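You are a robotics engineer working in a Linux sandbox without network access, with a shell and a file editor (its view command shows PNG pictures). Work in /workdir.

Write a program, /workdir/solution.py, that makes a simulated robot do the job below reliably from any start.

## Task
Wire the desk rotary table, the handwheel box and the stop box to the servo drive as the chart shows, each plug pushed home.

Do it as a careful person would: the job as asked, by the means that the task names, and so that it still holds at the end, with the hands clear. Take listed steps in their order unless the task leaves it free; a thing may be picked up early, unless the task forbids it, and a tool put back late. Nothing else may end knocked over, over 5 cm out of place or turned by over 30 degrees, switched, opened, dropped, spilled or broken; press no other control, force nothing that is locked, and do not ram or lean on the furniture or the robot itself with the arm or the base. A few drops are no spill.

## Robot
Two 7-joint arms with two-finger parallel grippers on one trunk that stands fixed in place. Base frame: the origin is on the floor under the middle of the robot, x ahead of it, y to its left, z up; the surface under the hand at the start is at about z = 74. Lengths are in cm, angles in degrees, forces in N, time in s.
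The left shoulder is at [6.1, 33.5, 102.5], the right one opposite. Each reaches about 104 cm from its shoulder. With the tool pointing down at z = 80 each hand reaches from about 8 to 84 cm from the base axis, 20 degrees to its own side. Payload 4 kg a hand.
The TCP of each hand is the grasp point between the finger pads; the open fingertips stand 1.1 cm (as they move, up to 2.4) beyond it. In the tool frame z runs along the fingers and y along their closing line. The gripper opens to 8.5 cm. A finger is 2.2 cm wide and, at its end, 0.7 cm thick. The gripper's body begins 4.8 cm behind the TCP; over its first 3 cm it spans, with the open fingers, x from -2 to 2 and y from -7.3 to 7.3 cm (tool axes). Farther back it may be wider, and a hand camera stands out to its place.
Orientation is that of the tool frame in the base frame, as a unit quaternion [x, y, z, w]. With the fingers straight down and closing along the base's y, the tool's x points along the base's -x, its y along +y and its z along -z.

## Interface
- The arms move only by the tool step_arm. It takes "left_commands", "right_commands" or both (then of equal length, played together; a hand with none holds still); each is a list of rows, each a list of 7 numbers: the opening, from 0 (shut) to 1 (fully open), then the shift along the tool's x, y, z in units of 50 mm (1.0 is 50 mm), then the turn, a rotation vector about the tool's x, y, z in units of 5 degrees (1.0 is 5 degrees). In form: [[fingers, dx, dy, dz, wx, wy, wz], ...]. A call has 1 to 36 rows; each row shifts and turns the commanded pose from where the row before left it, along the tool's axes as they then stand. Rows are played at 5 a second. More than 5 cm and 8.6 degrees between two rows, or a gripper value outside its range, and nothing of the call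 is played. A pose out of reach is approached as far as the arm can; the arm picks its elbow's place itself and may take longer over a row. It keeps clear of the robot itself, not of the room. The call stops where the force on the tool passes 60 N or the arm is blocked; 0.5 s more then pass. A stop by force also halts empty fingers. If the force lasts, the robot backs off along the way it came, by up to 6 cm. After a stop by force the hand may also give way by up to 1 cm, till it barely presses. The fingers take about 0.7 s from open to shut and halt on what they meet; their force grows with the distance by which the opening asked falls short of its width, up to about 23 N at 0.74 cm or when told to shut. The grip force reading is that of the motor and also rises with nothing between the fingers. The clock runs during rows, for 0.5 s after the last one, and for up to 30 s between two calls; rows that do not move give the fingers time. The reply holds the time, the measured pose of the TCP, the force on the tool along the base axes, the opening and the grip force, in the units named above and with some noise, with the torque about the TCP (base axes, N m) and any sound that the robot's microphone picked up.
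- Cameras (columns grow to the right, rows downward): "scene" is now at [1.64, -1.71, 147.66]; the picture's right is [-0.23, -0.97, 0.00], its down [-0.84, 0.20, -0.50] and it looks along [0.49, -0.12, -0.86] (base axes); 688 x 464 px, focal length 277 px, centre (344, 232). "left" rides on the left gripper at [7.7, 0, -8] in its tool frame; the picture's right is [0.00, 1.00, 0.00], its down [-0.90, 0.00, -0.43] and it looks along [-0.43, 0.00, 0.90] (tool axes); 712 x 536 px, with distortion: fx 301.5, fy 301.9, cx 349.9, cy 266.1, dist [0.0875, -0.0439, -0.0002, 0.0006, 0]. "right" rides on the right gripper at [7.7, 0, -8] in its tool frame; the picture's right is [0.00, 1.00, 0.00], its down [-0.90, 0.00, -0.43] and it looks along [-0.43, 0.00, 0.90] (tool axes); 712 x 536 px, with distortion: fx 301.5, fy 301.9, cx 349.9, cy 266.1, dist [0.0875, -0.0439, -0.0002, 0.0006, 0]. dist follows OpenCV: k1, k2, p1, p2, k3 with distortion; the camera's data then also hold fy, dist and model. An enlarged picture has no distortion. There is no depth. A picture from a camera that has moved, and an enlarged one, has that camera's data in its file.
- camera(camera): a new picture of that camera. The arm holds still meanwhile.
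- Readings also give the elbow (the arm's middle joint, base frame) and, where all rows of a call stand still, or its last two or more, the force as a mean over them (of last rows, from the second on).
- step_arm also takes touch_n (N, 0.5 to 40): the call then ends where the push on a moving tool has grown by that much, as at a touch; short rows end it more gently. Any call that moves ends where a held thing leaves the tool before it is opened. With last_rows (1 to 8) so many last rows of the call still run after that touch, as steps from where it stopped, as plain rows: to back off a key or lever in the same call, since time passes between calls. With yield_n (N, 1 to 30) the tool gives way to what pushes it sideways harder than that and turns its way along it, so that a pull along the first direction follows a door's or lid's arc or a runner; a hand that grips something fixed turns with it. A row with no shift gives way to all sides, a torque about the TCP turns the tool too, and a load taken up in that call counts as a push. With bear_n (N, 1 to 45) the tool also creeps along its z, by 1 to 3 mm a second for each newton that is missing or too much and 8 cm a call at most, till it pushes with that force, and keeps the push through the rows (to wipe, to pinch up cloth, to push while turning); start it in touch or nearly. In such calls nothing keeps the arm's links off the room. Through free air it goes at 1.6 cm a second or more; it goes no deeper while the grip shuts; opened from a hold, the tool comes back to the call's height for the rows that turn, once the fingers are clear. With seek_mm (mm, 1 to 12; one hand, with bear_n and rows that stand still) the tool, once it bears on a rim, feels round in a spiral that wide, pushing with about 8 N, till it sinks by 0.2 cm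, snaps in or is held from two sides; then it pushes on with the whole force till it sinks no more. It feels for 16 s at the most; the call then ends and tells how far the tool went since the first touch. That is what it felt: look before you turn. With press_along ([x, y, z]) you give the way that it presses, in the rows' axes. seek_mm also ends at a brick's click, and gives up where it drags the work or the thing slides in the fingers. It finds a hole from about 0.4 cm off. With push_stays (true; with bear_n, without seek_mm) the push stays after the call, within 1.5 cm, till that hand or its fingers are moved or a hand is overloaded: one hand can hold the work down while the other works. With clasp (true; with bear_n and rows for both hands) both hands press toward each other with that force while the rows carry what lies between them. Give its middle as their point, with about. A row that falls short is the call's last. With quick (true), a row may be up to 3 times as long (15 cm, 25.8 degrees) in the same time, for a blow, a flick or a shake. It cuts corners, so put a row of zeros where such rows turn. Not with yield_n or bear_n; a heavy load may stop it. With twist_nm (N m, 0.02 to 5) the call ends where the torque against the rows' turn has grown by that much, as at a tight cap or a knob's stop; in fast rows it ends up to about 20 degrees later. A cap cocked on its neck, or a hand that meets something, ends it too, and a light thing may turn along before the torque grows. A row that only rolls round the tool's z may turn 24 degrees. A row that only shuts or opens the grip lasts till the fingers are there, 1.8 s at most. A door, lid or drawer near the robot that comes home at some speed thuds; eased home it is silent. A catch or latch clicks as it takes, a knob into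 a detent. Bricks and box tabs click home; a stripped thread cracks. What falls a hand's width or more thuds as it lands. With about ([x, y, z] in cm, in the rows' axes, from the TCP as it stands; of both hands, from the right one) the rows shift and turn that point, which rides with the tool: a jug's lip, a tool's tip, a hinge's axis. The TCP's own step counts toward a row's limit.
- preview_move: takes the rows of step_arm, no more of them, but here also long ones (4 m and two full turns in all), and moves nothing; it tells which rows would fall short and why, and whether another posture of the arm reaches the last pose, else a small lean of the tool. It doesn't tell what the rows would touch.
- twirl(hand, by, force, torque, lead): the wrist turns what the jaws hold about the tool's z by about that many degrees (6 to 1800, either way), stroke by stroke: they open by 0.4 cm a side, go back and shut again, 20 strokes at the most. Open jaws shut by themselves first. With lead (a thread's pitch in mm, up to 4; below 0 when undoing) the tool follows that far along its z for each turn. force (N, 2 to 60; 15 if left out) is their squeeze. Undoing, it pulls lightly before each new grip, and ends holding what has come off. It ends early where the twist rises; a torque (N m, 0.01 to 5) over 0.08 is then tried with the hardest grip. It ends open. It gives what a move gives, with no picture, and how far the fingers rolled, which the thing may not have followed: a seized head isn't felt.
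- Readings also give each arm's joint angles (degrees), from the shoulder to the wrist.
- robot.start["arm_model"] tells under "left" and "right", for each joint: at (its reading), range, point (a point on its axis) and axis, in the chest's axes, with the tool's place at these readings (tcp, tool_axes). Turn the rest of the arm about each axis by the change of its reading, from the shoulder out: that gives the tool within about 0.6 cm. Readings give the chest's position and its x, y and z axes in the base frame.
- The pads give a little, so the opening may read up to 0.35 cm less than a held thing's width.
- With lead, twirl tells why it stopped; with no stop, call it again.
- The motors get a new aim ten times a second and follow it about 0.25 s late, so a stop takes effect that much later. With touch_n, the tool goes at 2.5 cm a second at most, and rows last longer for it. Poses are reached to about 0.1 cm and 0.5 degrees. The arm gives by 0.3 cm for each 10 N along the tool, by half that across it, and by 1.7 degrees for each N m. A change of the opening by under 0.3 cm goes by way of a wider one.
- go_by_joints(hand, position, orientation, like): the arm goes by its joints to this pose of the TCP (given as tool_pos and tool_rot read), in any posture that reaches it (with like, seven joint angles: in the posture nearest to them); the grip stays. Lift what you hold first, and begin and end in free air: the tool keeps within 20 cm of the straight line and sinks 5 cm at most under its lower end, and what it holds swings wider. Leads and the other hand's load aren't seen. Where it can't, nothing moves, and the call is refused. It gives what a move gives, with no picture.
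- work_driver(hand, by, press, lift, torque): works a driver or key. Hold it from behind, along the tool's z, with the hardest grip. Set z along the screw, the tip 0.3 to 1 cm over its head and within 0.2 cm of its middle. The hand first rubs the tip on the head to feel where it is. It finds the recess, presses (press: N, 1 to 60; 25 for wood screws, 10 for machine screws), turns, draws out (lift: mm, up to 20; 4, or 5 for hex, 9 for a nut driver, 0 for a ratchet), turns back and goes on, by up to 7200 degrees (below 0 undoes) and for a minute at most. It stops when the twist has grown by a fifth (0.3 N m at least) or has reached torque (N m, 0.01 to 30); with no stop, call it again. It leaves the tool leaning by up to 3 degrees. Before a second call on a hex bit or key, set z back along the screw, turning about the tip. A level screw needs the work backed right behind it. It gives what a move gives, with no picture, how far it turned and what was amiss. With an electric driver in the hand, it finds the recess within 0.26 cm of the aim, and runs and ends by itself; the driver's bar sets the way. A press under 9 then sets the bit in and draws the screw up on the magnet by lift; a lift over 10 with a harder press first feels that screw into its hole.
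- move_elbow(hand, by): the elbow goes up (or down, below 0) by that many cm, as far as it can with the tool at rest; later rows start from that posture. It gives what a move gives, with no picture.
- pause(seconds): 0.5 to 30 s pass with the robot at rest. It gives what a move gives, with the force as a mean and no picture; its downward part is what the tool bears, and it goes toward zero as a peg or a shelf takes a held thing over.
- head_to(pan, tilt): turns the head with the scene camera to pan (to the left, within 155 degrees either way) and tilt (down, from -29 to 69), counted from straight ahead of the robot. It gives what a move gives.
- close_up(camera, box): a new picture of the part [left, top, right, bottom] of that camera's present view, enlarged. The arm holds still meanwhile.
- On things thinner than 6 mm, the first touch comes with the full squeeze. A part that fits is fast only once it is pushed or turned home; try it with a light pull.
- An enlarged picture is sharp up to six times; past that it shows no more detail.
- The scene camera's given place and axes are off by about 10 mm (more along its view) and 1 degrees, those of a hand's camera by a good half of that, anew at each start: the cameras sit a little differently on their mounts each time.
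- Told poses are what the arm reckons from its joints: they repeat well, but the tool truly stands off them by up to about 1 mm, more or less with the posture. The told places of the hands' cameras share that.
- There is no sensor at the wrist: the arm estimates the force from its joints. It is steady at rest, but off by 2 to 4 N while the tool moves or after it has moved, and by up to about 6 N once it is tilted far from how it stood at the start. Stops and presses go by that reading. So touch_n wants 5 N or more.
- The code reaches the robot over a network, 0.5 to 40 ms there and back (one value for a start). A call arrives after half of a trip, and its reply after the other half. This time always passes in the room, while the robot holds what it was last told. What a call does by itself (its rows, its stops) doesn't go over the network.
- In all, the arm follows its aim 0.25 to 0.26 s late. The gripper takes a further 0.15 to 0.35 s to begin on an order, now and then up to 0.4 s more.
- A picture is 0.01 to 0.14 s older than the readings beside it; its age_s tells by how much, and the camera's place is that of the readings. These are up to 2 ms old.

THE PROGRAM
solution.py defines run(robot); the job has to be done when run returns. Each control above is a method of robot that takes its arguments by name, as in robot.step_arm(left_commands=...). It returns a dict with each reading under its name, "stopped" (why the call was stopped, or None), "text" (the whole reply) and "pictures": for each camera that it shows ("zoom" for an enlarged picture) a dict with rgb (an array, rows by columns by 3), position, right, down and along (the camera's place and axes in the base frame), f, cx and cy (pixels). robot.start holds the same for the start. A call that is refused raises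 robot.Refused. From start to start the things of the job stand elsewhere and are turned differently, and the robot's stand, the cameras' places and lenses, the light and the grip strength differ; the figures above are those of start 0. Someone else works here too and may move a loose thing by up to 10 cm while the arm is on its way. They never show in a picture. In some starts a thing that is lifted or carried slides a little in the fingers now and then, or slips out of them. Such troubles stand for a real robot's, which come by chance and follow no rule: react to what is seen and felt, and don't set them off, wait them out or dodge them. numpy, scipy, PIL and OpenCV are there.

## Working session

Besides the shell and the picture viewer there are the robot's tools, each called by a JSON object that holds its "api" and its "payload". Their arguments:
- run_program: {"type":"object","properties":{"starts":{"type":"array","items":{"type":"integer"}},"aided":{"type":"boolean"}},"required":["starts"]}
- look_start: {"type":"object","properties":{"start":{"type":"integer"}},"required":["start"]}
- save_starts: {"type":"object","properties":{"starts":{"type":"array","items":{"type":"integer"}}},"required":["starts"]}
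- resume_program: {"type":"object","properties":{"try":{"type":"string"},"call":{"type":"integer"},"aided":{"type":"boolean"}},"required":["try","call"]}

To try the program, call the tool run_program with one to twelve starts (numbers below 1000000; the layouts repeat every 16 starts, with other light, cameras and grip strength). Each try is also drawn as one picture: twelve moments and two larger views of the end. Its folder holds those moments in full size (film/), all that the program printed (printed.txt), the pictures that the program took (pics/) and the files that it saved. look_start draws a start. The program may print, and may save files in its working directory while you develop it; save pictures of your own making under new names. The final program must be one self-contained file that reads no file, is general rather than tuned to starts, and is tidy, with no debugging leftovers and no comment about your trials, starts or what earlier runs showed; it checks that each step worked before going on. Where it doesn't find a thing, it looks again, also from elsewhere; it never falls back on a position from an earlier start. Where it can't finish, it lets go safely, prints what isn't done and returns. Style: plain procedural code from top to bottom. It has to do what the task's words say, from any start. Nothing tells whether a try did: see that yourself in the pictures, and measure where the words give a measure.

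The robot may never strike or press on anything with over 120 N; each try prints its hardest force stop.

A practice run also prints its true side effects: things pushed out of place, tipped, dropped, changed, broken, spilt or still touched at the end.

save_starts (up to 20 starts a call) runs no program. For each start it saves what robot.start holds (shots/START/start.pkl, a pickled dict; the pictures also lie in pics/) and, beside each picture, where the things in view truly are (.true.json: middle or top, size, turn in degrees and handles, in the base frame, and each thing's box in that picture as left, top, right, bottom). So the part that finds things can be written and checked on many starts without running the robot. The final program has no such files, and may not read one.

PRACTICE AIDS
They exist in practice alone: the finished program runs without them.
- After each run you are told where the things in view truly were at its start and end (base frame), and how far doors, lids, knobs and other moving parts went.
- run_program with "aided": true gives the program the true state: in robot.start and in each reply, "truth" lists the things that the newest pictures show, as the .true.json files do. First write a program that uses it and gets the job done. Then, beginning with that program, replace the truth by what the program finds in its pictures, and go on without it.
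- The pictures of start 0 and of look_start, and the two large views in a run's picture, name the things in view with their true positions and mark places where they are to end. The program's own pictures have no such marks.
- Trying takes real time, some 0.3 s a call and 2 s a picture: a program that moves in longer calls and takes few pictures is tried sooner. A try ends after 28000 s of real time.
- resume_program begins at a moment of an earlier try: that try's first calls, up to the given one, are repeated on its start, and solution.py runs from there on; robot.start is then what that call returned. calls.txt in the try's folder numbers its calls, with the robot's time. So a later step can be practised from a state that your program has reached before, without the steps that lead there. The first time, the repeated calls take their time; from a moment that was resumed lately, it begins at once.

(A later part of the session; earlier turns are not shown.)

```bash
    level = cv2.GaussianBlur(np.log(rgb.astype(np.float32).mean(2) + 25), (0, 0), 0.04 / step)
    slope = (cv2.Sobel(level, -1, 1, 0) + 1j * cv2.Sobel(level, -1, 0, 1)) / (8 * step)
    edges = slope ** 2 / (np.abs(slope) ** 2 + 0.25)
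    span = np.arange(-round(1.5 / step), round(1.5 / step) + 1) * step
    offset = span[None] + 1j * span[:, None]
    weight = np.exp(-0.5 * ((np.abs(offset) - SOCKET_RADIUS) / 0.1) ** 2)
    ring = weight * np.exp(2j * np.angle(offset)) / weight.sum()
    beside = ((np.abs(offset.real) > 0.8) & (np.abs(offset.imag) < 0.6)).astype(np.float32)
    return (cv2.filter2D(edges.real, -1, ring.real) + cv2.filter2D(edges.imag, -1, ring.imag),
            cv2.filter2D(np.abs(edges), -1, beside / beside.sum()))


def front_sheet(job, middle, half_width, low, high, step):
    """Points on the devices' fronts around `middle`, laid out as they read."""
    offsets = lattice(0, np.arange(half_width, -half_width, -step), np.arange(high, low, -step))
    return middle + offsets[0].swapaxes(0, 1) @ row_axes(job)


def peak_point(score, points, row, column):
    """The place of a peak of `score`, finer than its cells."""
    near = np.s_[max(row - 3, 0):row + 4, max(column - 3, 0):column + 4]
    weight = np.maximum(score[near] - 0.8 * score[row, column], 0)
    return np.tensordot(weight, points[near], 2) / weight.sum()


def sockets_in(job, view):
    """Sightings of sockets in a hand camera's picture."""
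    step = 0.05
    points = front_sheet(job, job.row_origin, 45, -1, 9, step)
    rgb, shown = resample(view, points)
    ring, busy = roundness(rgb, step)
    peaks = (ring == ndimage.maximum_filter(ring, 21)) & (ring - busy > 0.25) & (busy < 0.13)
    sightings = []
    for row, column in np.argwhere(peaks & ndimage.minimum_filter(shown, 41)):
        point = peak_point(ring, points, row, column)
        ray = point - view.origin
        place = view.origin + ray * (job.row_origin[2] + SOCKET_HEIGHT - view.origin[2]) / ray[2]
        sightings.append(SimpleNamespace(view=view, pixel=project(view, point), place=place))
    return sightings


def group_sightings(job, sightings):
    """Sightings gathered by socket, from left to right; stray ones are left out."""
    places = to_row(job, [sighting.place for sighting in sightings])
    free = np.abs(places[:, 0] - np.median(places[:, 0])) < 2.2
    groups = []
    while free.any():
        near = (np.linalg.norm(places[:, None] - places, axis=2) < 2.8) & free & free[:, None]
        members = np.flatnonzero(near[near.sum(1).argmax()])
        free[members] = False
        if len(members) > 1:
            groups.append((-places[members, 1].mean(), [sightings[index] for index in members]))
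    return [group for _, group in sorted(groups, key=lambda entry: entry[0])]


def adjust(job, groups):
    """Solve for the sockets' places and the hand cameras' errors together; set the row's frame."""
    def misfit(values):
        errors, places = dict(zip(SIDE, values[:12].reshape(2, 6))), values[12:].reshape(-1, 3)
        terms = [(project(sighting.view, place, errors[sighting.view.camera]) - sighting.pixel) / 0.7
                 for place, group in zip(places, groups) for sighting in group]
        out, left, up = to_row(job, places).T
        off_line = out - np.polyval(np.polyfit(left, out, 1), left)
        return np.concatenate(terms + [values[:12] / 0.6, off_line / 0.04, (up - up.mean()) / 0.04])

    guess = [np.median([sighting.place for sighting in group], 0) for group in groups]
    result = least_squares(misfit, np.concatenate([np.zeros(12), *guess]), loss="soft_l1", f_scale=1.5)
    for hand, error in zip(SIDE, result.x[:12].reshape(2, 6)):
        job.camera_error[hand][:] = error
    places = result.x[12:].reshape(-1, 3)
    middle, direction, _ = main_axis(places)
    job.row_origin = middle - SOCKET_HEIGHT * UP
    job.row_yaw = yaw_of(direction * np.sign(direction[1])) - 90
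    return places, np.percentile(np.abs(result.fun), 90)


def make_socket(job, place, group):
    """A socket with the picture of its label. Only the drive has light letters on a dark front."""
    points = front_sheet(job, place, 2.85, 1.2, 3.1, 0.04)
    sheets = [resample(sighting.view, points) for sighting in group]
    sizes = [shown.all() * cv2.contourArea(cv2.convexHull(
        project(sighting.view, points).reshape(-1, 2).astype(np.float32)))
        for sighting, (_, shown) in zip(group, sheets)]
    grey = sheets[int(np.argmax(sizes))][0].mean(2).astype(np.float32)
    ink = grey - np.median(grey[-4:], 0)
    on_drive = ink.mean() > 0
    ink = np.maximum(ink if on_drive else -ink, 0)
    marked = ink > 0.5 * np.percentile(ink, 97)
    rows, columns = np.flatnonzero(marked.mean(1) > 0.1), np.flatnonzero(marked.mean(0) > 0.05)
    if len(rows) and len(columns):
        ink = ink[rows[0]:rows[-1] + 1, columns[0]:columns[-1] + 1]
    return SimpleNamespace(place=place, label=ink, on_drive=on_drive, colour=None, filled=False)


def view_fronts(job, hand, shift):
    """Pictures of this hand's half of the row, from attitudes that differ enough to calibrate."""
    views = []
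    side = SIDE[hand]
    job.opening[hand] = FULL_OPENING
    for out, left, yaw, pitch in ((10, 17, 80, 0), (1, 22, 35, 15), (0, 23, 0, 20), (3, 14, 0, 0), (0, 3, 10, 20)):
        attitude = (job.row_yaw + side * yaw, 0, pitch)
        target = from_row(job, [out, side * (left + shift), SOCKET_HEIGHT])
        position = target - tool_axes(attitude) @ (CAMERA_MOUNT + 23 * job.mount_axes[hand][:, 2])
        move(job, hand, [(position, attitude)], settle=1)
        views.append(look(job, hand))
    park(job, hand)
    return views


def find_sockets(job):
    """Find all sockets, two for each lead, and calibrate the hand cameras on them."""
    views = []
    for shift in (0, 6, -4):
        for hand in SIDE:
            views += view_fronts(job, hand, shift)
        for _ in range(3):
            sightings = [sighting for view in views for sighting in sockets_in(job, view)]
            groups = group_sightings(job, sightings) if sightings else []
            if len(groups) < 3:
                break
            places, misfit = adjust(job, groups)
        else:
            sockets = [make_socket(job, place, group) for place, group in zip(places, groups)]
            on_drive = sum(socket.on_drive for socket in sockets)
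            if misfit < 4 and on_drive == len(sockets) - on_drive == len(COLOURS):
                job.sockets = sockets
                return True
    return False


def calibrate_head(job):
    """Make the head camera agree with the hands on the sockets of the light boxes."""
    step = 0.05
    places = np.array([socket.place for socket in job.sockets if not socket.on_drive])
    view = look(job, "scene", places[:, None] + lattice((-5, 5), (-5, 5), 0).reshape(-1, 3))
    sheets = [front_sheet(job, place, 5, -7, 7, step) for place in places]
    scores = [np.subtract(*roundness(resample(view, sheet)[0], step)) for sheet in sheets]
    common = sum(ndimage.gaussian_filter(ndimage.maximum_filter(score, 21), 4) for score in scores)
    shift = np.unravel_index(common.argmax(), common.shape)
    pixels = []
    for sheet, score in zip(sheets, scores):
        score = np.where(np.linalg.norm(sheet - sheet[shift], axis=2) < 1.6, score, -1)
        pixels.append(project(view, sheet[np.unravel_index(score.argmax(), score.shape)]))
    view.error[:] = least_squares(lambda error: np.append(project(view, places, error) - pixels, error),
                                  np.zeros(6), loss="soft_l1").x


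# ---------------------------------------------------------------- reading the chart

def chart_bars(job, view):
    """The ends (left, right) of each colour's bar on the chart, in pixels."""
    grey = view.rgb.mean(2)
    behind_row = project(view, from_row(job, [[-4, 30, 8], [-4, -30, 8]]))
    bars = {}
    for colour, mask in colour_masks(job, view.rgb).items():
        for part in blobs(ndimage.binary_opening(mask, np.ones((3, 3))), 150):
            middle, direction, spread = main_axis(part[:, ::-1])
            beside = middle + np.outer([-3, 3], [-direction[1], direction[0]]) * spread[1]
            paper = ndimage.map_coordinates(grey, beside.T[::-1], order=0).max()
            if (4 * spread[1] < spread[0] < 25 * spread[1] and paper > np.median(grey) * 0.9
                    and middle[1] < np.interp(middle[0], *behind_row.T)):
                reach = direction * np.sign(direction[0]) * spread[0] * np.sqrt(3)
                bars[colour] = np.array([middle - reach, middle + reach])
                break
    return bars


def word_match(label, field):
    """How well a socket's label matches a word anywhere in a field of the chart, at most 1."""
    best = -1.0
    for width, stretch in itertools.product(range(56, 124, 2), (0.8, 0.9, 1.0, 1.12, 1.25)):
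        height = int(np.clip(stretch * width * label.shape[0] / label.shape[1], 6, 40))
        word = np.pad(cv2.resize(label, (width, height), interpolation=cv2.INTER_AREA), 2)
        best = max(best, cv2.matchTemplate(field, word, cv2.TM_CCOEFF_NORMED).max())
    return best


def read_chart(job, half_width):
    """Give each socket the colour of the chart's row that bears its label."""
    region = from_row(job, lattice((-12, -28), (-half_width, half_width), (2, 32)))
    view = look(job, "scene", region)
    bars = chart_bars(job, view)
    if len(bars) < len(COLOURS):
        return False
    order = sorted(bars, key=lambda colour: bars[colour][:, 1].mean())
    ends = [[x, 32 + 64 * row] for row in range(len(order)) for x in (140, 280)]
    warp, _ = cv2.findHomography(np.concatenate([bars[colour] for colour in order]), np.array(ends, float))
    if warp is None:
        return False
    ink = 255 - cv2.warpPerspective(view.rgb.mean(2).astype(np.float32), warp, (420, 280))
    for on_drive, columns in ((True, np.s_[:140]), (False, np.s_[280:])):
        sockets = [socket for socket in job.sockets if socket.on_drive == on_drive]
        match = np.array([[word_match(socket.label, ink[14 + 64 * row:70 + 64 * row, columns])
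                           for row in range(len(order))] for socket in sockets])
        chosen = linear_sum_assignment(-match)
        if match[chosen].min() < 0.55:
            return False
        for socket, row in zip(sockets, chosen[1]):
            socket.colour = order[row]
    return True


# ---------------------------------------------------------------- finding the leads

def cells_at(plan, layer, points):
    """A layer of a plan of the bench, read at base-frame points."""
    index = np.rint((points[..., :2] - plan.points[0, 0, :2]) / CELL).astype(int)
    index = np.clip(index, 0, np.array(layer.shape) - 1)
    return layer[index[..., 0], index[..., 1]]


def patch(place, yaw, along, across):
    """Points of a level patch, by their distances along and across a heading."""
    return place + lattice(along, across, 0).reshape(-1, 3) @ [heading(yaw), heading(yaw + 90), UP]


def match_plug(plan, own, other, bodies, yaws):
    """The best (score, place, yaw) for a plug whose coloured body is at one of `bodies`."""
    parts = ((own + 0.4 * other, np.linspace(-1.3, 0.7, 9), np.linspace(-0.6, 0.6, 7), 1.0),
             (own, np.linspace(-1.3, 0.7, 9), (-0.95, -0.85, 0.85, 0.95), -0.5),
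             (own, (0.95, 1.1), np.linspace(-0.6, 0.6, 5), -0.3),
             (own, (1.8, 2.1, 2.4), (-0.15, 0.15), -0.2),
             (plan.dark - own, (-2.2, -2.0, -1.8), (-0.2, 0, 0.2), 0.4),
             (own, (-2.8, -3.0, -3.2), (-0.1, 0.1), 0.2))
    best = (-np.inf, None, None)
    for yaw in yaws:
        places = bodies + 0.4 * heading(yaw)
        score = sum(weight * cells_at(plan, layer, patch(places[:, None], yaw, along, across)).mean(1)
                    for layer, along, across, weight in parts)
        if score.max() > best[0]:
            best = (score.max(), places[score.argmax()], yaw)
    return best


def plugs_on(plan, colour):
    """The plugs of one colour that lie on the bench, the clearest first."""
    own = cv2.GaussianBlur(plan.masks[colour].astype(np.float32), (0, 0), 1)
    other = (plan.leads & ~plan.masks[colour]).astype(np.float32)
    bulk = cv2.GaussianBlur(own, (0, 0), 0.6 / CELL)
    peaks = np.argwhere((bulk == ndimage.maximum_filter(bulk, 15)) & (bulk > 0.42))
    matches = []
    for row, column in sorted(peaks, key=lambda peak: -bulk[tuple(peak)])[:8]:
        wide, fine = np.linspace(-0.5, 0.5, 5), np.linspace(-0.2, 0.2, 9)
        _, place, yaw = match_plug(plan, own, other, patch(plan.points[row, column], 0, wide, wide),
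                                   range(0, 360, 10))
        matches.append(match_plug(plan, own, other, patch(place, yaw, fine - 0.4, fine),
                                  yaw + np.arange(-8, 9, 2)))
    plugs = []
    for score, place, yaw in sorted(matches, key=lambda match: -match[0]):
        if score > 0.8 and all(np.linalg.norm(place - plug.place) > 1.3 for plug in plugs):
            plugs.append(SimpleNamespace(colour=colour, place=place, yaw=wrapped(yaw), score=score,
                                         radius=PLUG_RADIUS))
    return plugs


def plan_of_bench(job, views, corners):
    """What the pictures show of the bench between the corners, as seen from straight above."""
    low, high = np.reshape(corners, (-1, 3)).min(0), np.reshape(corners, (-1, 3)).max(0)
    points = lattice(np.arange(low[0], high[0], CELL), np.arange(low[1], high[1], CELL),
                     job.row_origin[2] + PLUG_RADIUS)[:, :, 0]
    rgb = np.zeros(points.shape, np.uint8)
    dark, edges = np.zeros((2, *points.shape[:2]), np.float32)
    seen = np.zeros(points.shape[:2], bool)
    in_front = to_row(job, points)[..., 0] > 0.8
    for view in views:
        part, shown = resample(view, points)
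        shown &= in_front & ~seen
        if shown.any():
            level = cv2.GaussianBlur(np.log(part.astype(np.float32) + 12), (0, 0), 1.2)
            rgb[shown] = part[shown]
            dark[shown] = np.clip(2.5 - 3.2 * part.max(2) / np.median(part.max(2)[shown]), 0, 1)[shown]
            edges[shown] = cv2.morphologyEx(level, cv2.MORPH_GRADIENT, np.ones((5, 5))).max(2)[shown]
            seen |= shown
    masks = {colour: mask & seen for colour, mask in colour_masks(job, rgb).items()}
    plan = SimpleNamespace(points=points, rgb=rgb, masks=masks, dark=dark, bare=seen & (edges < 0.2),
                           leads=np.any(list(masks.values()), 0), plugs=[])
    for colour in COLOURS:
        plan.plugs += plugs_on(plan, colour)[:len(empty_sockets(job, colour))]
    return plan


def survey(job):
    """A plan of the whole working area from the head camera."""
    depth = (0, job.bench_depth + 3)
    views = [look(job, "scene", from_row(job, lattice(depth, span, 0))) for span in ((-3, 60), (-56, 3))]
    return plan_of_bench(job, views, from_row(job, lattice(depth, (-56, 60), 0)))


def empty_sockets(job, colour):
    return [socket for socket in job.sockets if socket.colour == colour and not socket.filled]


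def bare_spot(job, plan, wish):
    """A place near `wish` where a plug can lie with room all round it."""
    room = ndimage.distance_transform_edt(np.pad(plan.bare, 1))[1:-1, 1:-1] * CELL
    out = to_row(job, plan.points)[..., 0]
    cost = np.linalg.norm(plan.points - wish, axis=2) + 5 * np.maximum(0, 4.8 - room)
    cost[(out < 9) | (out > job.bench_depth - 6)] = np.inf
    return plan.points[np.unravel_index(cost.argmin(), cost.shape)]


# ---------------------------------------------------------------- measuring a plug closely

def colour_evidence(job, view, colour):
    """From 1 where a pixel has this colour to -1 where not, bearing glare and shade."""
    rgb = cv2.GaussianBlur(view.rgb.astype(np.float32), (0, 0), 1)
    red, green, blue = np.moveaxis(rgb, -1, 0)
    excess, limit = {"orange": (red - blue, 0.38), "yellow": (red - blue, 0.42),
                     "green": (green - red, 0.26), "blue": (blue - red, 0.18)}[colour]
    return np.clip((excess / (rgb.max(2) + 12) - limit) / 0.1, -1, 1)


def outline_of(view, place, direction, profile):
    across = np.cross(direction, UP)
    across /= np.linalg.norm(across)
    angles = np.linspace(0, 2 * np.pi, 32, endpoint=False)[:, None]
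    circle = np.cos(angles) * across + np.sin(angles) * np.cross(direction, across)
    rings = np.concatenate([place + along * direction + radius * circle for along, radius in profile])
    return cv2.convexHull(project(view, rings).astype(np.float32))


def sum_inside(running_sum, outline):
    """The sum of a picture inside a polygon, from its running sums along the rows."""
    corners = outline.reshape(-1, 2).astype(float)
    sides = np.roll(corners, -1, 0) - corners
    samples = corners + sides * np.linspace(0.025, 0.975, 20)[:, None, None]
    sums = ndimage.map_coordinates(running_sum, [samples[..., 1], samples[..., 0] - 0.5], order=1, mode="nearest")
    return sums.mean(0) @ sides[:, 1] * np.sign(cv2.contourArea(outline, True))


def fit_plug(job, view, colour, pose_of, guesses, steps):
    """The values for which pose_of(values) = (place, direction) best covers the plug's coloured
    body in the picture, and the share of that outline which has the colour."""
    running_sum = np.cumsum(colour_evidence(job, view, colour), 1, dtype=float)

    def cover(values):
        body, boot = (outline_of(view, *pose_of(values), profile) for profile in (PLUG_BODY, PLUG_BOOT))
        hidden_area, hidden = cv2.intersectConvexConvex(body, boot)
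        hidden_sum = sum_inside(running_sum, hidden) if hidden_area > 1 else 0
        return sum_inside(running_sum, body) - hidden_sum, cv2.contourArea(body) - hidden_area

    values = np.array(max(guesses, key=lambda guess: cover(guess)[0]), float)
    for _ in range(2):
        simplex = np.vstack([values, values + np.diag(steps)])
        values = minimize(lambda trial: -cover(trial)[0], values, method="Nelder-Mead",
                          options={"initial_simplex": simplex, "xatol": 0.005, "fatol": 0.5, "maxfev": 400}).x
    total, area = cover(values)
    return values, (1 + total / max(area, 1)) / 2


def measure_hold(job, hand, view, hold):
    """How the plug lies in the fingers, or None if it is not there."""
    position, axes = tool_pose(job, hand)

    def pose_of(values):
        dip = np.radians(values[3])
        return position + axes @ values[:3], axes @ [-np.cos(dip), 0, np.sin(dip)]

    guesses = [[hold.place[0] + slip, 0, hold.place[2], hold.dip + dip]
               for slip in (-0.8, -0.4, 0, 0.4, 0.8) for dip in (-30, -15, 0, 15)]
    values, share = fit_plug(job, view, hold.colour, pose_of, guesses, (0.2, 0.1, 0.2, 5))
    if share < 0.75 or abs(values[1]) > 0.5 or np.linalg.norm(values[:3] - hold.place) > 2.5:
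        return None
    return SimpleNamespace(colour=hold.colour, place=values[:3], dip=values[3], share=share)


# ---------------------------------------------------------------- choosing a grip

def hand_points(opening):
    """Points on the outside of the fingers, the gripper's body and the camera, in the tool frame."""
    half = opening / 2
    profile = np.array([(1.1, half + 0.7, FINGERTIP), (1.1, half + 0.7, 0.6), (1.35, half + 1.4, 0.3),
                        (1.5, half + 3.2, -2.7), (1.5, 6.9, -6.5), (2.0, 6.9, -7.8)])
    edge = np.concatenate([np.linspace(a, b, 4) for a, b in zip(profile, profile[1:])])
    inner = [(1.1, half, FINGERTIP), (2.0, half + 1.2, -2.2), (2.0, 2.0, -4.8), (3.8, 2.0, -7.8), (4.8, 4.8, -16)]
    fingers = np.vstack([edge, inner])[:, None] * lattice((-1, 0, 1), (-1, 1), 1).reshape(-1, 3)
    camera = CAMERA_MOUNT + lattice((-2.5, 0, 2.8), (-2.3, 0, 2.3), (2, -2))
    return np.vstack([fingers.reshape(-1, 3), camera.reshape(-1, 3)])


def clearance(job, points):
    """The least distance from the points to the devices, their controls, the chart and the plugs that are in."""
    out, left, up = to_row(job, points).T
    ends = to_row(job, [job.sockets[0].place, job.sockets[-1].place])[:, 1]
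    beyond = np.maximum(left - ends[0], ends[1] - left) - 3.8
    gaps = [np.max([out + setback, up - height, beyond - wider], 0).min()
            for setback, height, wider in ((0, 8, 0), (1, 12.5, 0), (9, 36, 10))]
    inward = heading(job.row_yaw)
    gaps += [distance_to_rod(points, socket.place - 2.2 * inward, inward, 2.2).min() - 1
             for socket in job.sockets if socket.filled]
    return min(gaps)


def strain(hand, position, attitude):
    """0 for a pose that the arm takes with ease, more for an awkward one, infinite beyond its reach."""
    offset = position - WRIST_LENGTH * tool_axes(attitude)[:, 2] - SHOULDER * [1, SIDE[hand], 1]
    twist = SIDE[hand] * (attitude[0] - yaw_of(offset))
    if np.linalg.norm(offset) > WRIST_REACH or not -35 < twist < 290 or not -70 < SIDE[hand] * attitude[0] < 250:
        return np.inf
    return (0.1 * max(0, -twist) + 0.2 * max(0, SIDE[hand] * attitude[0] - 180)
            + 4 * max(0, 25.5 - np.linalg.norm(offset)))


def finger_room(plan, thing):
    """The (cost, opening, place along the thing) at which the fingers meet the least of other leads."""
    other = plan.leads & ~plan.masks[thing.colour]
    is_plug = thing.radius == PLUG_RADIUS
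    neighbours = [plug for plug in plan.plugs if plug is not thing]
    options = []
    for gap, along in itertools.product((0.45, 0.28, 0.75, 1.1), (-0.35, -0.8) if is_plug else (0,)):
        length = along + np.linspace(-1.2, 1.2, 13)
        inside = thing.radius + gap
        cost = 2 * abs(gap - 0.45) + 8 * (along < -0.5)
        cost += 400 * cells_at(plan, other, patch(thing.place, thing.yaw, length,
                                                  thing.radius * np.linspace(-0.5, 0.5, 5))).mean()
        for side in (-1, 1):
            under = patch(thing.place, thing.yaw, length, side * (inside + np.linspace(0, 0.8, 9)))
            between = patch(thing.place, thing.yaw, length, side * np.linspace(thing.radius, inside, 6))
            cost += 25 * np.sqrt(cells_at(plan, plan.leads, under).mean())
            cost += 16 * gap * cells_at(plan, other, between).mean()
            for plug in neighbours:
                apart = distance_to_rod(np.vstack([under, between]), plug.place, heading(plug.yaw), 1.8).min()
                cost += 150 * max(0, PLUG_RADIUS - apart)
        options.append((cost, 2 * inside, along))
    cost, opening, along = min(options)
    if is_plug:
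        cost += 60 * cells_at(plan, other, patch(thing.place, thing.yaw, np.linspace(-3, 2.5, 23), 0)).mean()
    return cost, opening, along


def choose_grip(job, plan, thing, hands=tuple(SIDE)):
    """The most upright grip on a plug or a bit of cable that keeps the hand off everything, or None."""
    crowding, opening, along = finger_room(plan, thing)
    is_plug = thing.radius == PLUG_RADIUS
    pinch = thing.place + along * heading(thing.yaw)
    pinch[2] = job.row_origin[2] + thing.radius
    rolls = (0, -5, 5, -10, 10, -15, 15, -20, 20, -25, 25) if is_plug else (0, -5, 5, -10, 10)
    best = None
    for hand, flip, roll, pitch in itertools.product(hands, (0,) if is_plug else (0, 180), rolls,
                                                     (0, 8, -8, 16, -16, 25, -25)):
        attitude = (hand_yaw(hand, thing.yaw + flip), roll, pitch)
        axes = tool_axes(attitude)
        corner_drop = 1.1 * abs(axes[2, 0]) + (thing.radius + 0.7) * abs(axes[2, 1])
        bite = (thing.radius - corner_drop) / -axes[2, 2]
        position = pinch - (FINGERTIP - bite) * axes[:, 2]
        cost = crowding + 0.7 * abs(roll) + 0.5 * abs(pitch) + 5 * (pitch < 0) + strain(hand, position, attitude)
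        cost += 0.02 * abs(position[1] - SIDE[hand] * SHOULDER[1])
        cost += 12 * sum(hand == failed and np.linalg.norm(place - thing.place) < 2 for failed, place in job.failures)
        if cost >= (best.cost if best else np.inf):
            continue
        width = min(opening, 2 * thing.radius + 0.6) if abs(roll) > 10 else opening
        body = position + hand_points(width) @ axes.T
        if clearance(job, np.vstack([body - back * axes[:, 2] for back in (0, 1.5, 3, 4.5)])) > 0.3:
            best = SimpleNamespace(hand=hand, position=position, attitude=attitude, opening=width,
                                   cost=cost, thing=thing)
    return best


def cable_bits(plan, colour):
    """Straight bits of a lead's cable, about 1.5 cm apart."""
    points = plan.points[plan.masks[colour]]
    bits = []
    free = np.ones(len(points), bool)
    while free.any():
        apart = np.linalg.norm(points - points[free.argmax()], axis=1)
        free &= apart > 1.5
        if (apart < 1.5).sum() > 70:
            middle, direction, spread = main_axis(points[apart < 1.5])
            if spread[0] > 0.75 and spread[1] < 0.23:
                bits.append(SimpleNamespace(colour=colour, place=middle, yaw=yaw_of(direction), radius=CABLE_RADIUS))
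    return bits


# ---------------------------------------------------------------- picking up and laying down

def look_at_bench(job, hand, place):
    return plan_of_bench(job, [look(job, hand)], place + lattice((-9, 9), (-9, 9), 0))


def pick_up(job, grip):
    """Close in on the thing, looking twice on the way, and grip it. Gives the hold, or None."""
    hand, thing = grip.hand, grip.thing
    for height, tolerance in ((11, 6), (4.5, 1.2)):
        job.opening[hand] = grip.opening
        above = grip.position - height * tool_axes(grip.attitude)[:, 2]
        if not move(job, hand, [(above, grip.attitude)]):
            return None
        plan = look_at_bench(job, hand, thing.place)
        things = plan.plugs if thing.radius == PLUG_RADIUS else cable_bits(plan, thing.colour)
        things = [(np.linalg.norm(seen.place - thing.place), seen) for seen in things if seen.colour == thing.colour]
        moved, thing = min(things, key=lambda entry: entry[0], default=(np.inf, None))
        grip = choose_grip(job, plan, thing, [hand]) if moved < tolerance else None
        if grip is None or grip.cost > job.cost_limit + 15:
            return None
    fingers = tool_axes(grip.attitude)[:, 2]
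    if abs(grip.opening - job.opening[hand]) > 0.1:
        set_fingers(job, hand, grip.opening)
    if not move(job, hand, [(grip.position - 1.5 * fingers, grip.attitude)], pace=2):
        return None
    slide(job, hand, 1.7 * fingers, 0.25, touch_n=7)
    if (grip.position - tool_pose(job, hand)[0]) @ fingers > thing.radius:
        return None
    if abs(set_fingers(job, hand, 0) - 2 * thing.radius + 0.05) > 0.33:
        set_fingers(job, hand, grip.opening)
        return None
    position, axes = tool_pose(job, hand)
    place = axes.T @ (thing.place - (PLUG_RADIUS - thing.radius) * UP - position)
    return SimpleNamespace(colour=thing.colour, place=place * [1, 0, 1], dip=grip.attitude[2])


def lay_down(job, hand, hold, place, yaw):
    """Carry what the hand holds to a place on the bench and let go of it there."""
    poses = []
    for roll, pitch in itertools.product((0, -10, 10, -20, 20), (0, -10, 10, -20, 20)):
        attitude = (hand_yaw(hand, yaw), roll, np.clip(hold.dip, -20, 20) + pitch)
        position = place - tool_axes(attitude) @ hold.place
        cost = min(strain(hand, position, attitude), 100) + 0.3 * abs(roll) + 0.5 * abs(pitch)
        poses.append((cost, position, attitude))
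    _, position, attitude = min(poses, key=lambda pose: pose[0])
    move(job, hand, [way_up(job, hand, CARRY_HEIGHT - 1), (position + (CARRY_HEIGHT - 1) * UP, attitude),
                     (position + 1.5 * UP, attitude)], pace=3)
    slide(job, hand, (position[2] + 0.1 - tool_pose(job, hand)[0][2]) * UP, 0.35, touch_n=7)
    set_fingers(job, hand, job.now[hand + "_grip_width"] + 1)


# ---------------------------------------------------------------- plugging in

def socket_pose(job, hand, hold, place):
    """The hand's (position, attitude) with the held plug home in a socket, or None if there is none."""
    options = []
    for roll in range(-30, 31, 5):
        attitude = (job.row_yaw, roll, hold.dip)
        axes = tool_axes(attitude)
        position = place - PLUG_SHOULDER * heading(job.row_yaw) - axes @ hold.place
        cost = strain(hand, position + 1.5 * heading(job.row_yaw), attitude) + 0.2 * abs(roll)
        if np.isfinite(cost) and clearance(job, position + hand_points(2 * PLUG_RADIUS) @ axes.T) > -0.1:
            options.append((cost, position, attitude))
    return min(options, key=lambda option: option[0])[1:] if options else None


def sight_socket(job, view, socket):
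    """The socket's place as this picture shows it between the fingers."""
    step = 0.025
    points = front_sheet(job, socket.place, 1.6, -1.6, 1.6, step)
    ring, _ = roundness(resample(view, points)[0], step)
    near = np.where(np.linalg.norm(points - socket.place, axis=2) < 0.35, ring, 0)
    if near.max() < 0.3:
        return socket.place
    return peak_point(ring, points, *np.unravel_index(near.argmax(), near.shape))


def push_home(job, hand, home):
    """Push the plug in from just before its socket; True once it has snapped home."""
    inward = heading(job.row_yaw)
    along = [float(value) for value in tool_pose(job, hand)[1].T @ inward]

    def short():
        return (home - tool_pose(job, hand)[0]) @ inward

    job.heard = ""
    slide(job, hand, (short() + 0.3) * inward, 0.15, touch_n=8)
    for reach in (4, 7):
        if short() > PLUG_NOSE - PLUG_SHOULDER - 0.35 and "snap" not in job.heard:
            play(job, hand, [[0] * 6] * 3, bear_n=12, seek_mm=reach, press_along=along)
    for force in (18, 26):
        if short() < PLUG_NOSE - PLUG_SHOULDER - 0.2 and "snap" not in job.heard:
            if slide(job, hand, (max(short(), 0) + 0.09 * force) * inward, 0.25, touch_n=force):
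                slide(job, hand, -0.08 * force * inward, 0.5)
    return "snap" in job.heard and "pop" not in job.heard.split("snap")[-1]


def plug_in(job, hand, hold, socket):
    """Carry the held plug to its socket, aim it by sight, push it home and let go."""
    inward = heading(job.row_yaw)
    pose = socket_pose(job, hand, hold, socket.place)
    if pose is None:
        return False
    home, attitude = pose
    lifted, lifted_attitude = way_up(job, hand, CARRY_HEIGHT - 1)
    route = [(lifted - heading(lifted_attitude[0]), lifted_attitude),
             (home - 5 * inward + (CARRY_HEIGHT - SOCKET_HEIGHT) * UP, attitude), (home - 2.2 * inward, attitude)]
    if not move(job, hand, route, pace=2.5, settle=1):
        return False
    for _ in range(3):
        position, axes = tool_pose(job, hand)
        view = look(job, hand, position + lattice((-5.5, 3), (-2, 2), (1, 2.5)) @ axes.T)
        seen = measure_hold(job, hand, view, hold) if job.now[hand + "_grip_width"] > 1 else None
        if seen is None:
            return False
        if abs(seen.dip - hold.dip) < 5:
            seen.dip = hold.dip
        hold = seen
        pose = socket_pose(job, hand, hold, sight_socket(job, view, socket))
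        if pose is None:
            return False
        home, attitude = pose
        if not move(job, hand, [(home - 1.5 * inward, attitude)], pace=0.5):
            return False
        if push_home(job, hand, home):
            set_fingers(job, hand, 2.8)
            socket.filled = True
            move(job, hand, [(tool_pose(job, hand)[0] - 0.6 * inward + 1.5 * UP, attitude)])
            return True
        slide(job, hand, -(2.2 - (home - tool_pose(job, hand)[0]) @ inward) * inward, 0.4)
    return False


# ---------------------------------------------------------------- deciding what comes next

def lead_layout(job, plan, colour):
    """A lead's sockets and loose plugs; the inner plug is the one for the drive."""
    drive, device = sorted((s for s in job.sockets if s.colour == colour), key=lambda s: not s.on_drive)
    drive_at, device_at = to_row(job, [drive.place, device.place])[:, 1]
    side = np.sign(device_at - drive_at)
    plugs = sorted((plug for plug in plan.plugs if plug.colour == colour),
                   key=lambda plug: side * to_row(job, plug.place)[1])
    lead = SimpleNamespace(colour=colour, drive=drive, device=device, drive_at=drive_at, side=side,
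                           width=abs(device_at - drive_at), inner=None, outer=None)
    if len(plugs) == 2:
        lead.inner, lead.outer = plugs
    elif plugs:
        middle = to_row(job, plan.points[plan.masks[colour]].mean(0))[1]
        is_outer = drive.filled or (not device.filled and side * (to_row(job, plugs[0].place)[1] - middle) > 0)
        lead.inner, lead.outer = (None, plugs[0]) if is_outer else (plugs[0], None)
    return lead


def needs_drawing(job, lead):
    """Whether a loose lead still reaches over to the other side of the bench."""
    if lead.drive.filled or lead.device.filled or job.draws[lead.colour] >= 3:
        return False
    return lead.inner is None or lead.side * (lead.drive_at - to_row(job, lead.inner.place)[1]) > 8


def lane_end(job, plan, leads, lead):
    """Where the outer plug has to go for the inner one to end before its socket."""
    def crossing(other):
        places = to_row(job, plan.points[plan.masks[other.colour]])
        nearest = np.argsort(np.abs(places[:, 1] - lead.drive_at))[:200]
        return np.median(places[nearest, 0]) if len(nearest) else np.inf

    nearer = any(other.side == lead.side and crossing(other) < crossing(lead) for other in leads)
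    out = job.bench_depth - 7 if nearer else 13
    run = np.sqrt(LEAD_SPAN ** 2 - (out - crossing(lead)) ** 2)
    return bare_spot(job, plan, from_row(job, [out, lead.drive_at + lead.side * (run - 2.5), PLUG_RADIUS]))


def wanted_steps(job, plan, leads):
    """The steps of the present stage as (lead, plug, socket, cost); no socket means drawing aside."""
    steps = [(lead, lead.outer, None, 6 * len(blobs(plan.masks[lead.colour], 40)))
             for lead in leads if needs_drawing(job, lead)]
    steps = steps or [(lead, lead.inner, lead.drive, 0.5 * lead.width) for lead in leads if not lead.drive.filled]
    open_leads = [lead for lead in leads if not lead.device.filled]
    return steps or [(lead, lead.outer, lead.device, lead.width) for lead in open_leads
                     if not any(other.side == lead.side and other.width < lead.width for other in open_leads)]


def shift_lead(job, plan, lead, plug):
    """Bring out a plug that cannot be seen or gripped, by drawing on its lead somewhere else."""
    bits = cable_bits(plan, lead.colour)
    others = [other for other in (lead.inner, lead.outer) if other is not None and other is not plug]
    anchors = [socket.place for socket in (lead.drive, lead.device) if socket.filled]
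    if not bits:
        return
    known = (anchors + [other.place for other in others] + [bits[0].place])[0]
    end = plug.place if plug else max(bits, key=lambda bit: np.linalg.norm(bit.place - known)).place
    options = []
    for thing in bits + others:
        apart = np.linalg.norm(thing.place - end)
        on_bench = to_row(job, thing.place)[0] < job.bench_depth - 1
        if apart > 4 and on_bench and all(np.linalg.norm(thing.place - anchor) > 13 for anchor in anchors):
            grip = choose_grip(job, plan, thing)
            if grip and grip.cost < job.cost_limit:
                options.append((grip.cost + apart, grip))
    if not options:
        return
    grip = min(options, key=lambda option: option[0])[1]
    start = grip.thing.place
    out = to_row(job, start)[0]
    goal = start + 6 * (start - end) / np.linalg.norm(start - end) - np.clip(15 - out, -5, 5) * heading(job.row_yaw)
    goal = from_row(job, np.clip(to_row(job, goal), [8, -50, 0], [job.bench_depth - 5, 52, grip.thing.radius]))
    hold = pick_up(job, grip)
    if hold:
        lay_down(job, grip.hand, hold, goal, tool_attitude(job, grip.hand)[0])
    else:
        job.failures.append((grip.hand, start))
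    park(job, grip.hand)


def do_next_step(job):
    """Look over the bench and do the easiest of the steps that are due."""
    plan = survey(job)
    leads = [lead_layout(job, plan, colour) for colour in COLOURS]
    steps = wanted_steps(job, plan, leads)
    options = []
    for lead, plug, socket, cost in steps:
        grip = choose_grip(job, plan, plug) if plug else None
        if grip and grip.cost < job.cost_limit:
            options.append((cost + grip.cost, lead, grip, socket))
    if not options:
        lead, plug, _, _ = steps[job.shifts % len(steps)]
        job.shifts += 1
        shift_lead(job, plan, lead, plug)
        job.cost_limit += 5
        return
    _, lead, grip, socket = min(options, key=lambda option: option[0])
    hand = grip.hand
    hold = pick_up(job, grip)
    if hold is None:
        job.failures.append((hand, grip.thing.place))
    elif socket is None:
        job.draws[lead.colour] += 1
        place = lane_end(job, plan, leads, lead)
        lay_down(job, hand, hold, place, job.row_yaw + 95 * lead.side)
    elif not plug_in(job, hand, hold, socket):
        if job.now[hand + "_grip_width"] > 0.2:
            wish = socket.place - 12 * heading(job.row_yaw)
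            lay_down(job, hand, hold, bare_spot(job, plan, wish), job.row_yaw)
    park(job, hand)


# ---------------------------------------------------------------- the job

def wire_up(job):
    """Do the whole job; gives what is not done, or None."""
    for hand in SIDE:
        park(job, hand)
    for pan, tilt in ((0, 55), (15, 48), (-15, 48), (0, 40)):
        job.now = job.robot.head_to(pan=pan, tilt=tilt)
        if find_drive(job):
            break
    else:
        return "the servo drive was not found, so nothing is wired"
    if not find_sockets(job):
        return "the sockets were not all found, so nothing is wired"
    calibrate_head(job)
    if not any(read_chart(job, half_width) for half_width in (32, 42, 55)):
        return "the chart could not be read, so nothing is wired"
    for _ in range(MOST_STEPS):
        do_next_step(job)
        if all(socket.filled for socket in job.sockets):
            return None
    return "no plug is home in: " + ", ".join(
        f"the {'drive' if socket.on_drive else 'device'} socket of the {socket.colour} lead"
        for socket in job.sockets if not socket.filled)


def new_job(robot):
    job = SimpleNamespace(
        robot=robot, now=robot.start, heard="", opening=dict.fromkeys(SIDE, FULL_OPENING),
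        camera_error={camera: np.zeros(6) for camera in ("scene", *SIDE)}, whole_view={}, mount_axes={},
        row_origin=BENCH_HEIGHT * UP, row_yaw=0.0, bench_depth=None, bench_tint=None, sockets=[],
        draws=dict.fromkeys(COLOURS, 0), shifts=0, failures=[], cost_limit=40)
    for hand in SIDE:
        job.whole_view[hand] = as_view(job, hand, robot.start["pictures"][hand])
        job.mount_axes[hand] = tool_pose(job, hand)[1].T @ job.whole_view[hand].axes
    return job


def run(robot):
    job = new_job(robot)
    undone = wire_up(job)
    print(f"Not done: {undone}." if undone else "All plugs are home.")
E
cat > dbg.py <<'E'


# ======== development wrapper
import pickle as _pk, time as _tm, base64 as _b64, zlib as _zl
np.set_printoptions(precision=2, suppress=True, linewidth=160)
_G = globals(); _LOG = open('log.txt', 'w'); _ST = {'n': 0, 'truth': None, 'pic': 0, 'step': 0}
def _f(v):
    if isinstance(v, SimpleNamespace): return '{' + ' '.join(f'{k}={_f(x)}' for k, x in vars(v).items() if k not in ('label', 'radius')) + '}'
    if isinstance(v, (float, np.floating)): return f'{v:.2f}'
    if isinstance(v, (tuple, list, np.ndarray)): return '[' + ' '.join(_f(x) for x in v) + ']'
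    return str(v)
def _p(*a): _LOG.write(' '.join(_f(x) for x in a) + '\n'); _LOG.flush()
def _wrap(name, after, before=None):
    if name not in _G: return
    fn = _G[name]
    def w(*a, **k):
        if before: before(*a, **k)
        r = fn(*a, **k)
        if after: after(r, *a, **k)
        return r
    _G[name] = w
class _Robot:
    def __init__(s, r): s.r = r; s.start = r.start; s.Refused = r.Refused
    def __getattr__(s, n):
        def f(**k):
            r = getattr(s.r, n)(**k); _ST['n'] += 1
            if r.get('pictures'): _ST['truth'] = r.get('truth')
            if n == 'step_arm':
                h = 'left' if 'left_commands' in k else 'right'
                _p('    .', _ST['n'], r['clock'], h[0], r[h + '_tool_pos'], 'F', r[h + '_force'], 'w', r[h + '_grip_width'], {a: b for a, b in k.items() if 'comm' not in a and a != 'press_along'} or '', (r['stopped'] or '').split(';')[0][11:80], ('HEARD ' + str(r['heard'])) if 'heard' in r else '')
            return r
        return f
def _state(job): return {k: v for k, v in vars(job).items() if k not in ('robot', 'now')}
def _tp(colour): return [(t['centre'], t['tilt']) for t in _ST['truth'] or [] if t['name'] == colour + ' plug']
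def _look(r, job, camera, points=None):
    _ST['pic'] += 1
    d = dict(vars(r)); d['error'] = r.error.copy(); d['rgb'] = cv2.imencode('.png', r.rgb)[1]; d['truth'] = _ST['truth']; d['now'] = {k: v for k, v in job.now.items() if k not in ('pictures', 'text', 'truth')}
    _pk.dump(d, open(f"v{_ST['n']:03d}.pkl", 'wb'))
def _draw(job, plan, name):
    im = plan.rgb.copy()
    for p in plan.plugs:
        c = (p.place - plan.points[0, 0])[:2] / CELL; e = c + heading(p.yaw)[:2] * 40
        cv2.line(im, (int(c[1]), int(c[0])), (int(e[1]), int(e[0])), (255, 0, 255), 1)
    cv2.imwrite(name, im[::-1, ::-1, ::-1])
def _step(job):
    _ST['step'] += 1; _p('STEP', _ST['step'], 'call', _ST['n'], 'cpu', _tm.process_time())
    s = _state(job); s['whole_view'] = {c: SimpleNamespace(**{**vars(v), 'rgb': np.zeros_like(v.rgb)}) for c, v in job.whole_view.items()}
    open(f"state{_ST['n']:03d}.bin", 'wb').write(_zl.compress(_pk.dumps(s)))
    if _ST['step'] > _MAXSTEP: raise KeyboardInterrupt
_wrap('look', _look)
_wrap('do_next_step', None, _step)
_wrap('survey', lambda r, job: (_draw(job, r, f"plan{_ST['step']:02d}.png"), _p('  survey', *[f'{p.colour[0]}({p.place[0]:.1f},{p.place[1]:.1f},{p.yaw:.0f})' for p in r.plugs])))
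_wrap('look_at_bench', lambda r, job, hand, place: _p('   local', _ST['n'], [p for p in r.plugs if np.linalg.norm(p.place - place) < 3], [t for c in COLOURS for t in _tp(c) if np.linalg.norm(t[0] - place) < 3]))
_wrap('find_drive', lambda r, job: _p('drive', r, job.row_origin, job.row_yaw, job.bench_depth, job.bench_tint))
_wrap('adjust', lambda r, job, g: _p('adjust', [len(x) for x in g], r[1], job.row_origin, job.row_yaw, job.camera_error['left'], job.camera_error['right']))
_wrap('calibrate_head', lambda r, job: _p('head', job.camera_error['scene']))
_wrap('read_chart', lambda r, job, w: _p('chart', r, *[f'{(s.colour or "?")[0]}{s.place[1]:.2f}' for s in job.sockets]))
_wrap('pick_up', lambda r, job, g: _p('  picked', r), lambda job, g: _p('  pick', g))
_wrap('lay_down', None, lambda job, hand, hold, place, yaw, *a: _p('  lay', place, yaw))
_wrap('shift_lead', None, lambda job, plan, lead, plug: _p('  SHIFT', lead.colour, plug))
def _mh(r, job, hand, view, hold):
    p, R = tool_pose(job, hand)
    _p('  hold', _ST['n'], r, 'true', [(R.T @ (c - p), t) for c, t in _tp(hold.colour) if np.linalg.norm(c - p) < 5])
_wrap('measure_hold', _mh)
_wrap('sight_socket', lambda r, job, v, s: _p('   sight', r - s.place))
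_wrap('push_home', lambda r, job, hand, home, *a: _p('  push', r, 'end-aim', tool_pose(job, hand)[0] - home))
_wrap('plug_in', lambda r, *a: _p('  plugged', r))
_wrap('seat_gap', lambda r, job, v, s: _p('  gap', _ST['n'], s.colour, r))
_run = run
def run(robot):
    robot = _Robot(robot)
    if _STATE:
        job = SimpleNamespace(**_pk.loads(_zl.decompress(_b64.b64decode(_STATE)))); job.robot = robot; job.now = robot.pause(seconds=0.5)
        _ST['n'] += _CALL
        _G['new_job'] = lambda r: job
        for n in ('find_drive', 'find_sockets', 'calibrate_head', 'read_chart'): _G[n] = lambda *a: True
    try: _run(robot)
    except KeyboardInterrupt: print('cut')
E
cat > build.py <<'E'
import sys,base64
# build.py [maxstep] [try call]
mx=int(sys.argv[1]) if len(sys.argv)>1 else 99
st='';call=0
if len(sys.argv)>3:
    call=int(sys.argv[3]); st=base64.b64encode(open(f'runs/{sys.argv[2]}/state{call:03d}.bin','rb').read()).decode()
open('solution.py','w').write(open('main.py').read()+f'\n_MAXSTEP={mx}\n_CALL={call}\n_STATE={st!r}\n'+open('dbg.py').read())
E
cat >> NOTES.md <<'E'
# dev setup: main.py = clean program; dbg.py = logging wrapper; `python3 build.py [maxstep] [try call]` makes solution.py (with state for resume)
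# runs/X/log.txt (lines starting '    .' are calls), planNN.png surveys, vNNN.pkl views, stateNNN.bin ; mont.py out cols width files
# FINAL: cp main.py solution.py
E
cat > t5.py <<'E'
from main import *
import json,glob,time,pickle
np.set_printoptions(precision=2, suppress=True, linewidth=160)
def load(f):
    d=json.load(open(f+'.json')); d['rgb']=cv2.imread(f+'.png')[...,::-1].copy(); return d
import main
class R: pass
r=R(); r.start=pickle.load(open('shots/0/start.pkl','rb'))
job=new_job(r); job.row_origin=np.array([51.,-11,74]); job.row_yaw=1.
L=[p for p in pickle.load(open('runs/005_start0/log.pkl','rb')) if p['tag']=='cal']
def vf(job,hand,shift):
    o=[]
    for p in L:
        if p['hand']==hand:
            job.now={hand+'_tool_pos':p['pose'][0],hand+'_tool_rot':Rotation.from_matrix(p['pose'][1]).as_quat()}; o.append(as_view(job,hand,p))
    return o
main.view_fronts=vf
t=time.time(); print(find_sockets(job),time.time()-t,job.camera_error,job.row_origin,job.row_yaw,[(s.place,s.label.shape) for s in job.sockets])
wm=main.word_match; M=[]
main.word_match=lambda a,b:(M.append(wm(a,b)),M[-1])[1]
for s in [1,2,3,4,5,6,7,10,11,13,14,15]:
    d=f'runs/004_start{s}/pics/'
    main.look=lambda job,c,p=None: as_view(job,c,load(d+('005_scene' if p is None else '007_zoom')))
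    ok=find_drive(job); M.clear(); t=time.time(); ch=read_chart(job,30); m=np.sort(np.reshape(M,(-1,4)),1); t1=time.time()
    plan=plan_of_bench(job,[as_view(job,'scene',load(d+f)) for f in('008_zoom','009_zoom')],from_row(job,lattice((0,32),(-56,60),0)))
    print(s,ok,job.row_origin,round(job.row_yaw,1),round(job.bench_depth,1),ch,''.join(x.colour[0] for x in job.sockets),len(m) and (m[:,3].min(),m[:,2].max()),np.array([p.score for p in plan.plugs]),round(t1-t,1),round(time.time()-t1,1))
E
python3 t5.py
```

```text
True 3.873154401779175 {'scene': array([0., 0., 0., 0., 0., 0.]), 'left': array([ 0.35, -0.2 ,  0.69,  0.64, -0.42, -0.62]), 'right': array([-0.21, -0.16,  0.25, -0.21,  0.1 ,  0.22])} [ 48.96 -11.47  73.99] 0.057719705423579626 [(array([48.93, 15.04, 78.21]), (24, 125)), (array([48.93,  8.84, 78.21]), (19, 129)), (array([48.95, -2.03, 78.19]), (20, 129)), (array([48.96, -8.03, 78.19]), (25, 125)), (array([ 48.97, -14.02,  78.16]), (30, 109)), (array([ 48.98, -20.05,  78.17]), (27, 130)), (array([ 48.97, -30.61,  78.2 ]), (25, 128)), (array([ 48.98, -40.86,  78.21]), (28, 107))]
1 True [65.59  2.75 74.  ] -1.1 31.4 True oggoybby (np.float32(0.7970152), np.float32(0.75649947)) [1.25 1.22 1.29 1.25 1.31 1.28 1.21 1.21] 1.9 0.4
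2 True [54.53 -8.12 74.  ] 0.5 30.3 True oggoybby (np.float32(0.810732), np.float32(0.76167154)) [1.28 1.22 1.33 1.32 1.4  1.33 1.43 1.35] 1.9 0.4
3 True [53.75  3.62 74.  ] 0.0 30.0 True oggoybby (np.float32(0.8038521), np.float32(0.7677276)) [1.32 1.15 1.37 1.34 1.37 1.31 1.33 1.05] 1.9 0.4
4 True [58.  -7.5 74. ] 0.0 29.2 True oggoybby (np.float32(0.782926), np.float32(0.7652054)) [1.21 1.2  1.34 1.34 1.42 1.35 1.26 1.11] 1.9 0.4
5 True [64.67 -7.12 74.  ] -1.2 31.2 True oggoybby (np.float32(0.75605464), np.float32(0.7682307)) [1.28 1.28 1.29 1.26 1.33 1.25 1.23 1.22] 1.9 0.4
6 True [ 49.   -11.88  74.  ] 0.0 29.8 True oggoybby (np.float32(0.7864036), np.float32(0.7579522)) [1.33 1.29 1.42 1.4  1.44 1.4  1.41 1.4 ] 1.9 0.4
7 True [49.66 10.38 74.  ] -1.2 30.4 True oggoybby (np.float32(0.8065753), np.float32(0.76537776)) [1.27 1.17 1.39 1.34 1.31 1.28 1.39 1.38] 1.9 0.4
10 True [54.2  9.  74. ] 0.8 30.2 True oggoybby (np.float32(0.8284379), np.float32(0.77902836)) [1.2  1.19 1.38 1.4  1.4  1.2  1.02] 1.9 0.4
11 True [49.7  -7.75 74.  ] 0.7 29.9 True oggoybby (np.float32(0.7979411), np.float32(0.7697564)) [1.17 1.11 1.4  1.33 1.37 1.3  1.21 1.13] 1.9 0.4
13 True [ 51.52 -10.38  74.  ] 0.4 30.5 True oggoybby (np.float32(0.7994285), np.float32(0.7509896)) [1.29 1.28 1.4  1.37 1.4  1.36 1.4  1.32] 1.8 0.4
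14 True [63.25  3.25 74.  ] 0.0 30.2 True oggoybby (np.float32(0.80133843), np.float32(0.7681598)) [1.28 1.26 1.33 1.3  1.35 1.31 1.28 1.26] 1.8 0.4
15 True [63.14  7.38 74.  ] 1.2 30.0 True oggoybby (np.float32(0.7797877), np.float32(0.77600384)) [1.28 1.26 1.3  1.28 1.37 1.3  1.17 1.15] 1.8 0.4
```

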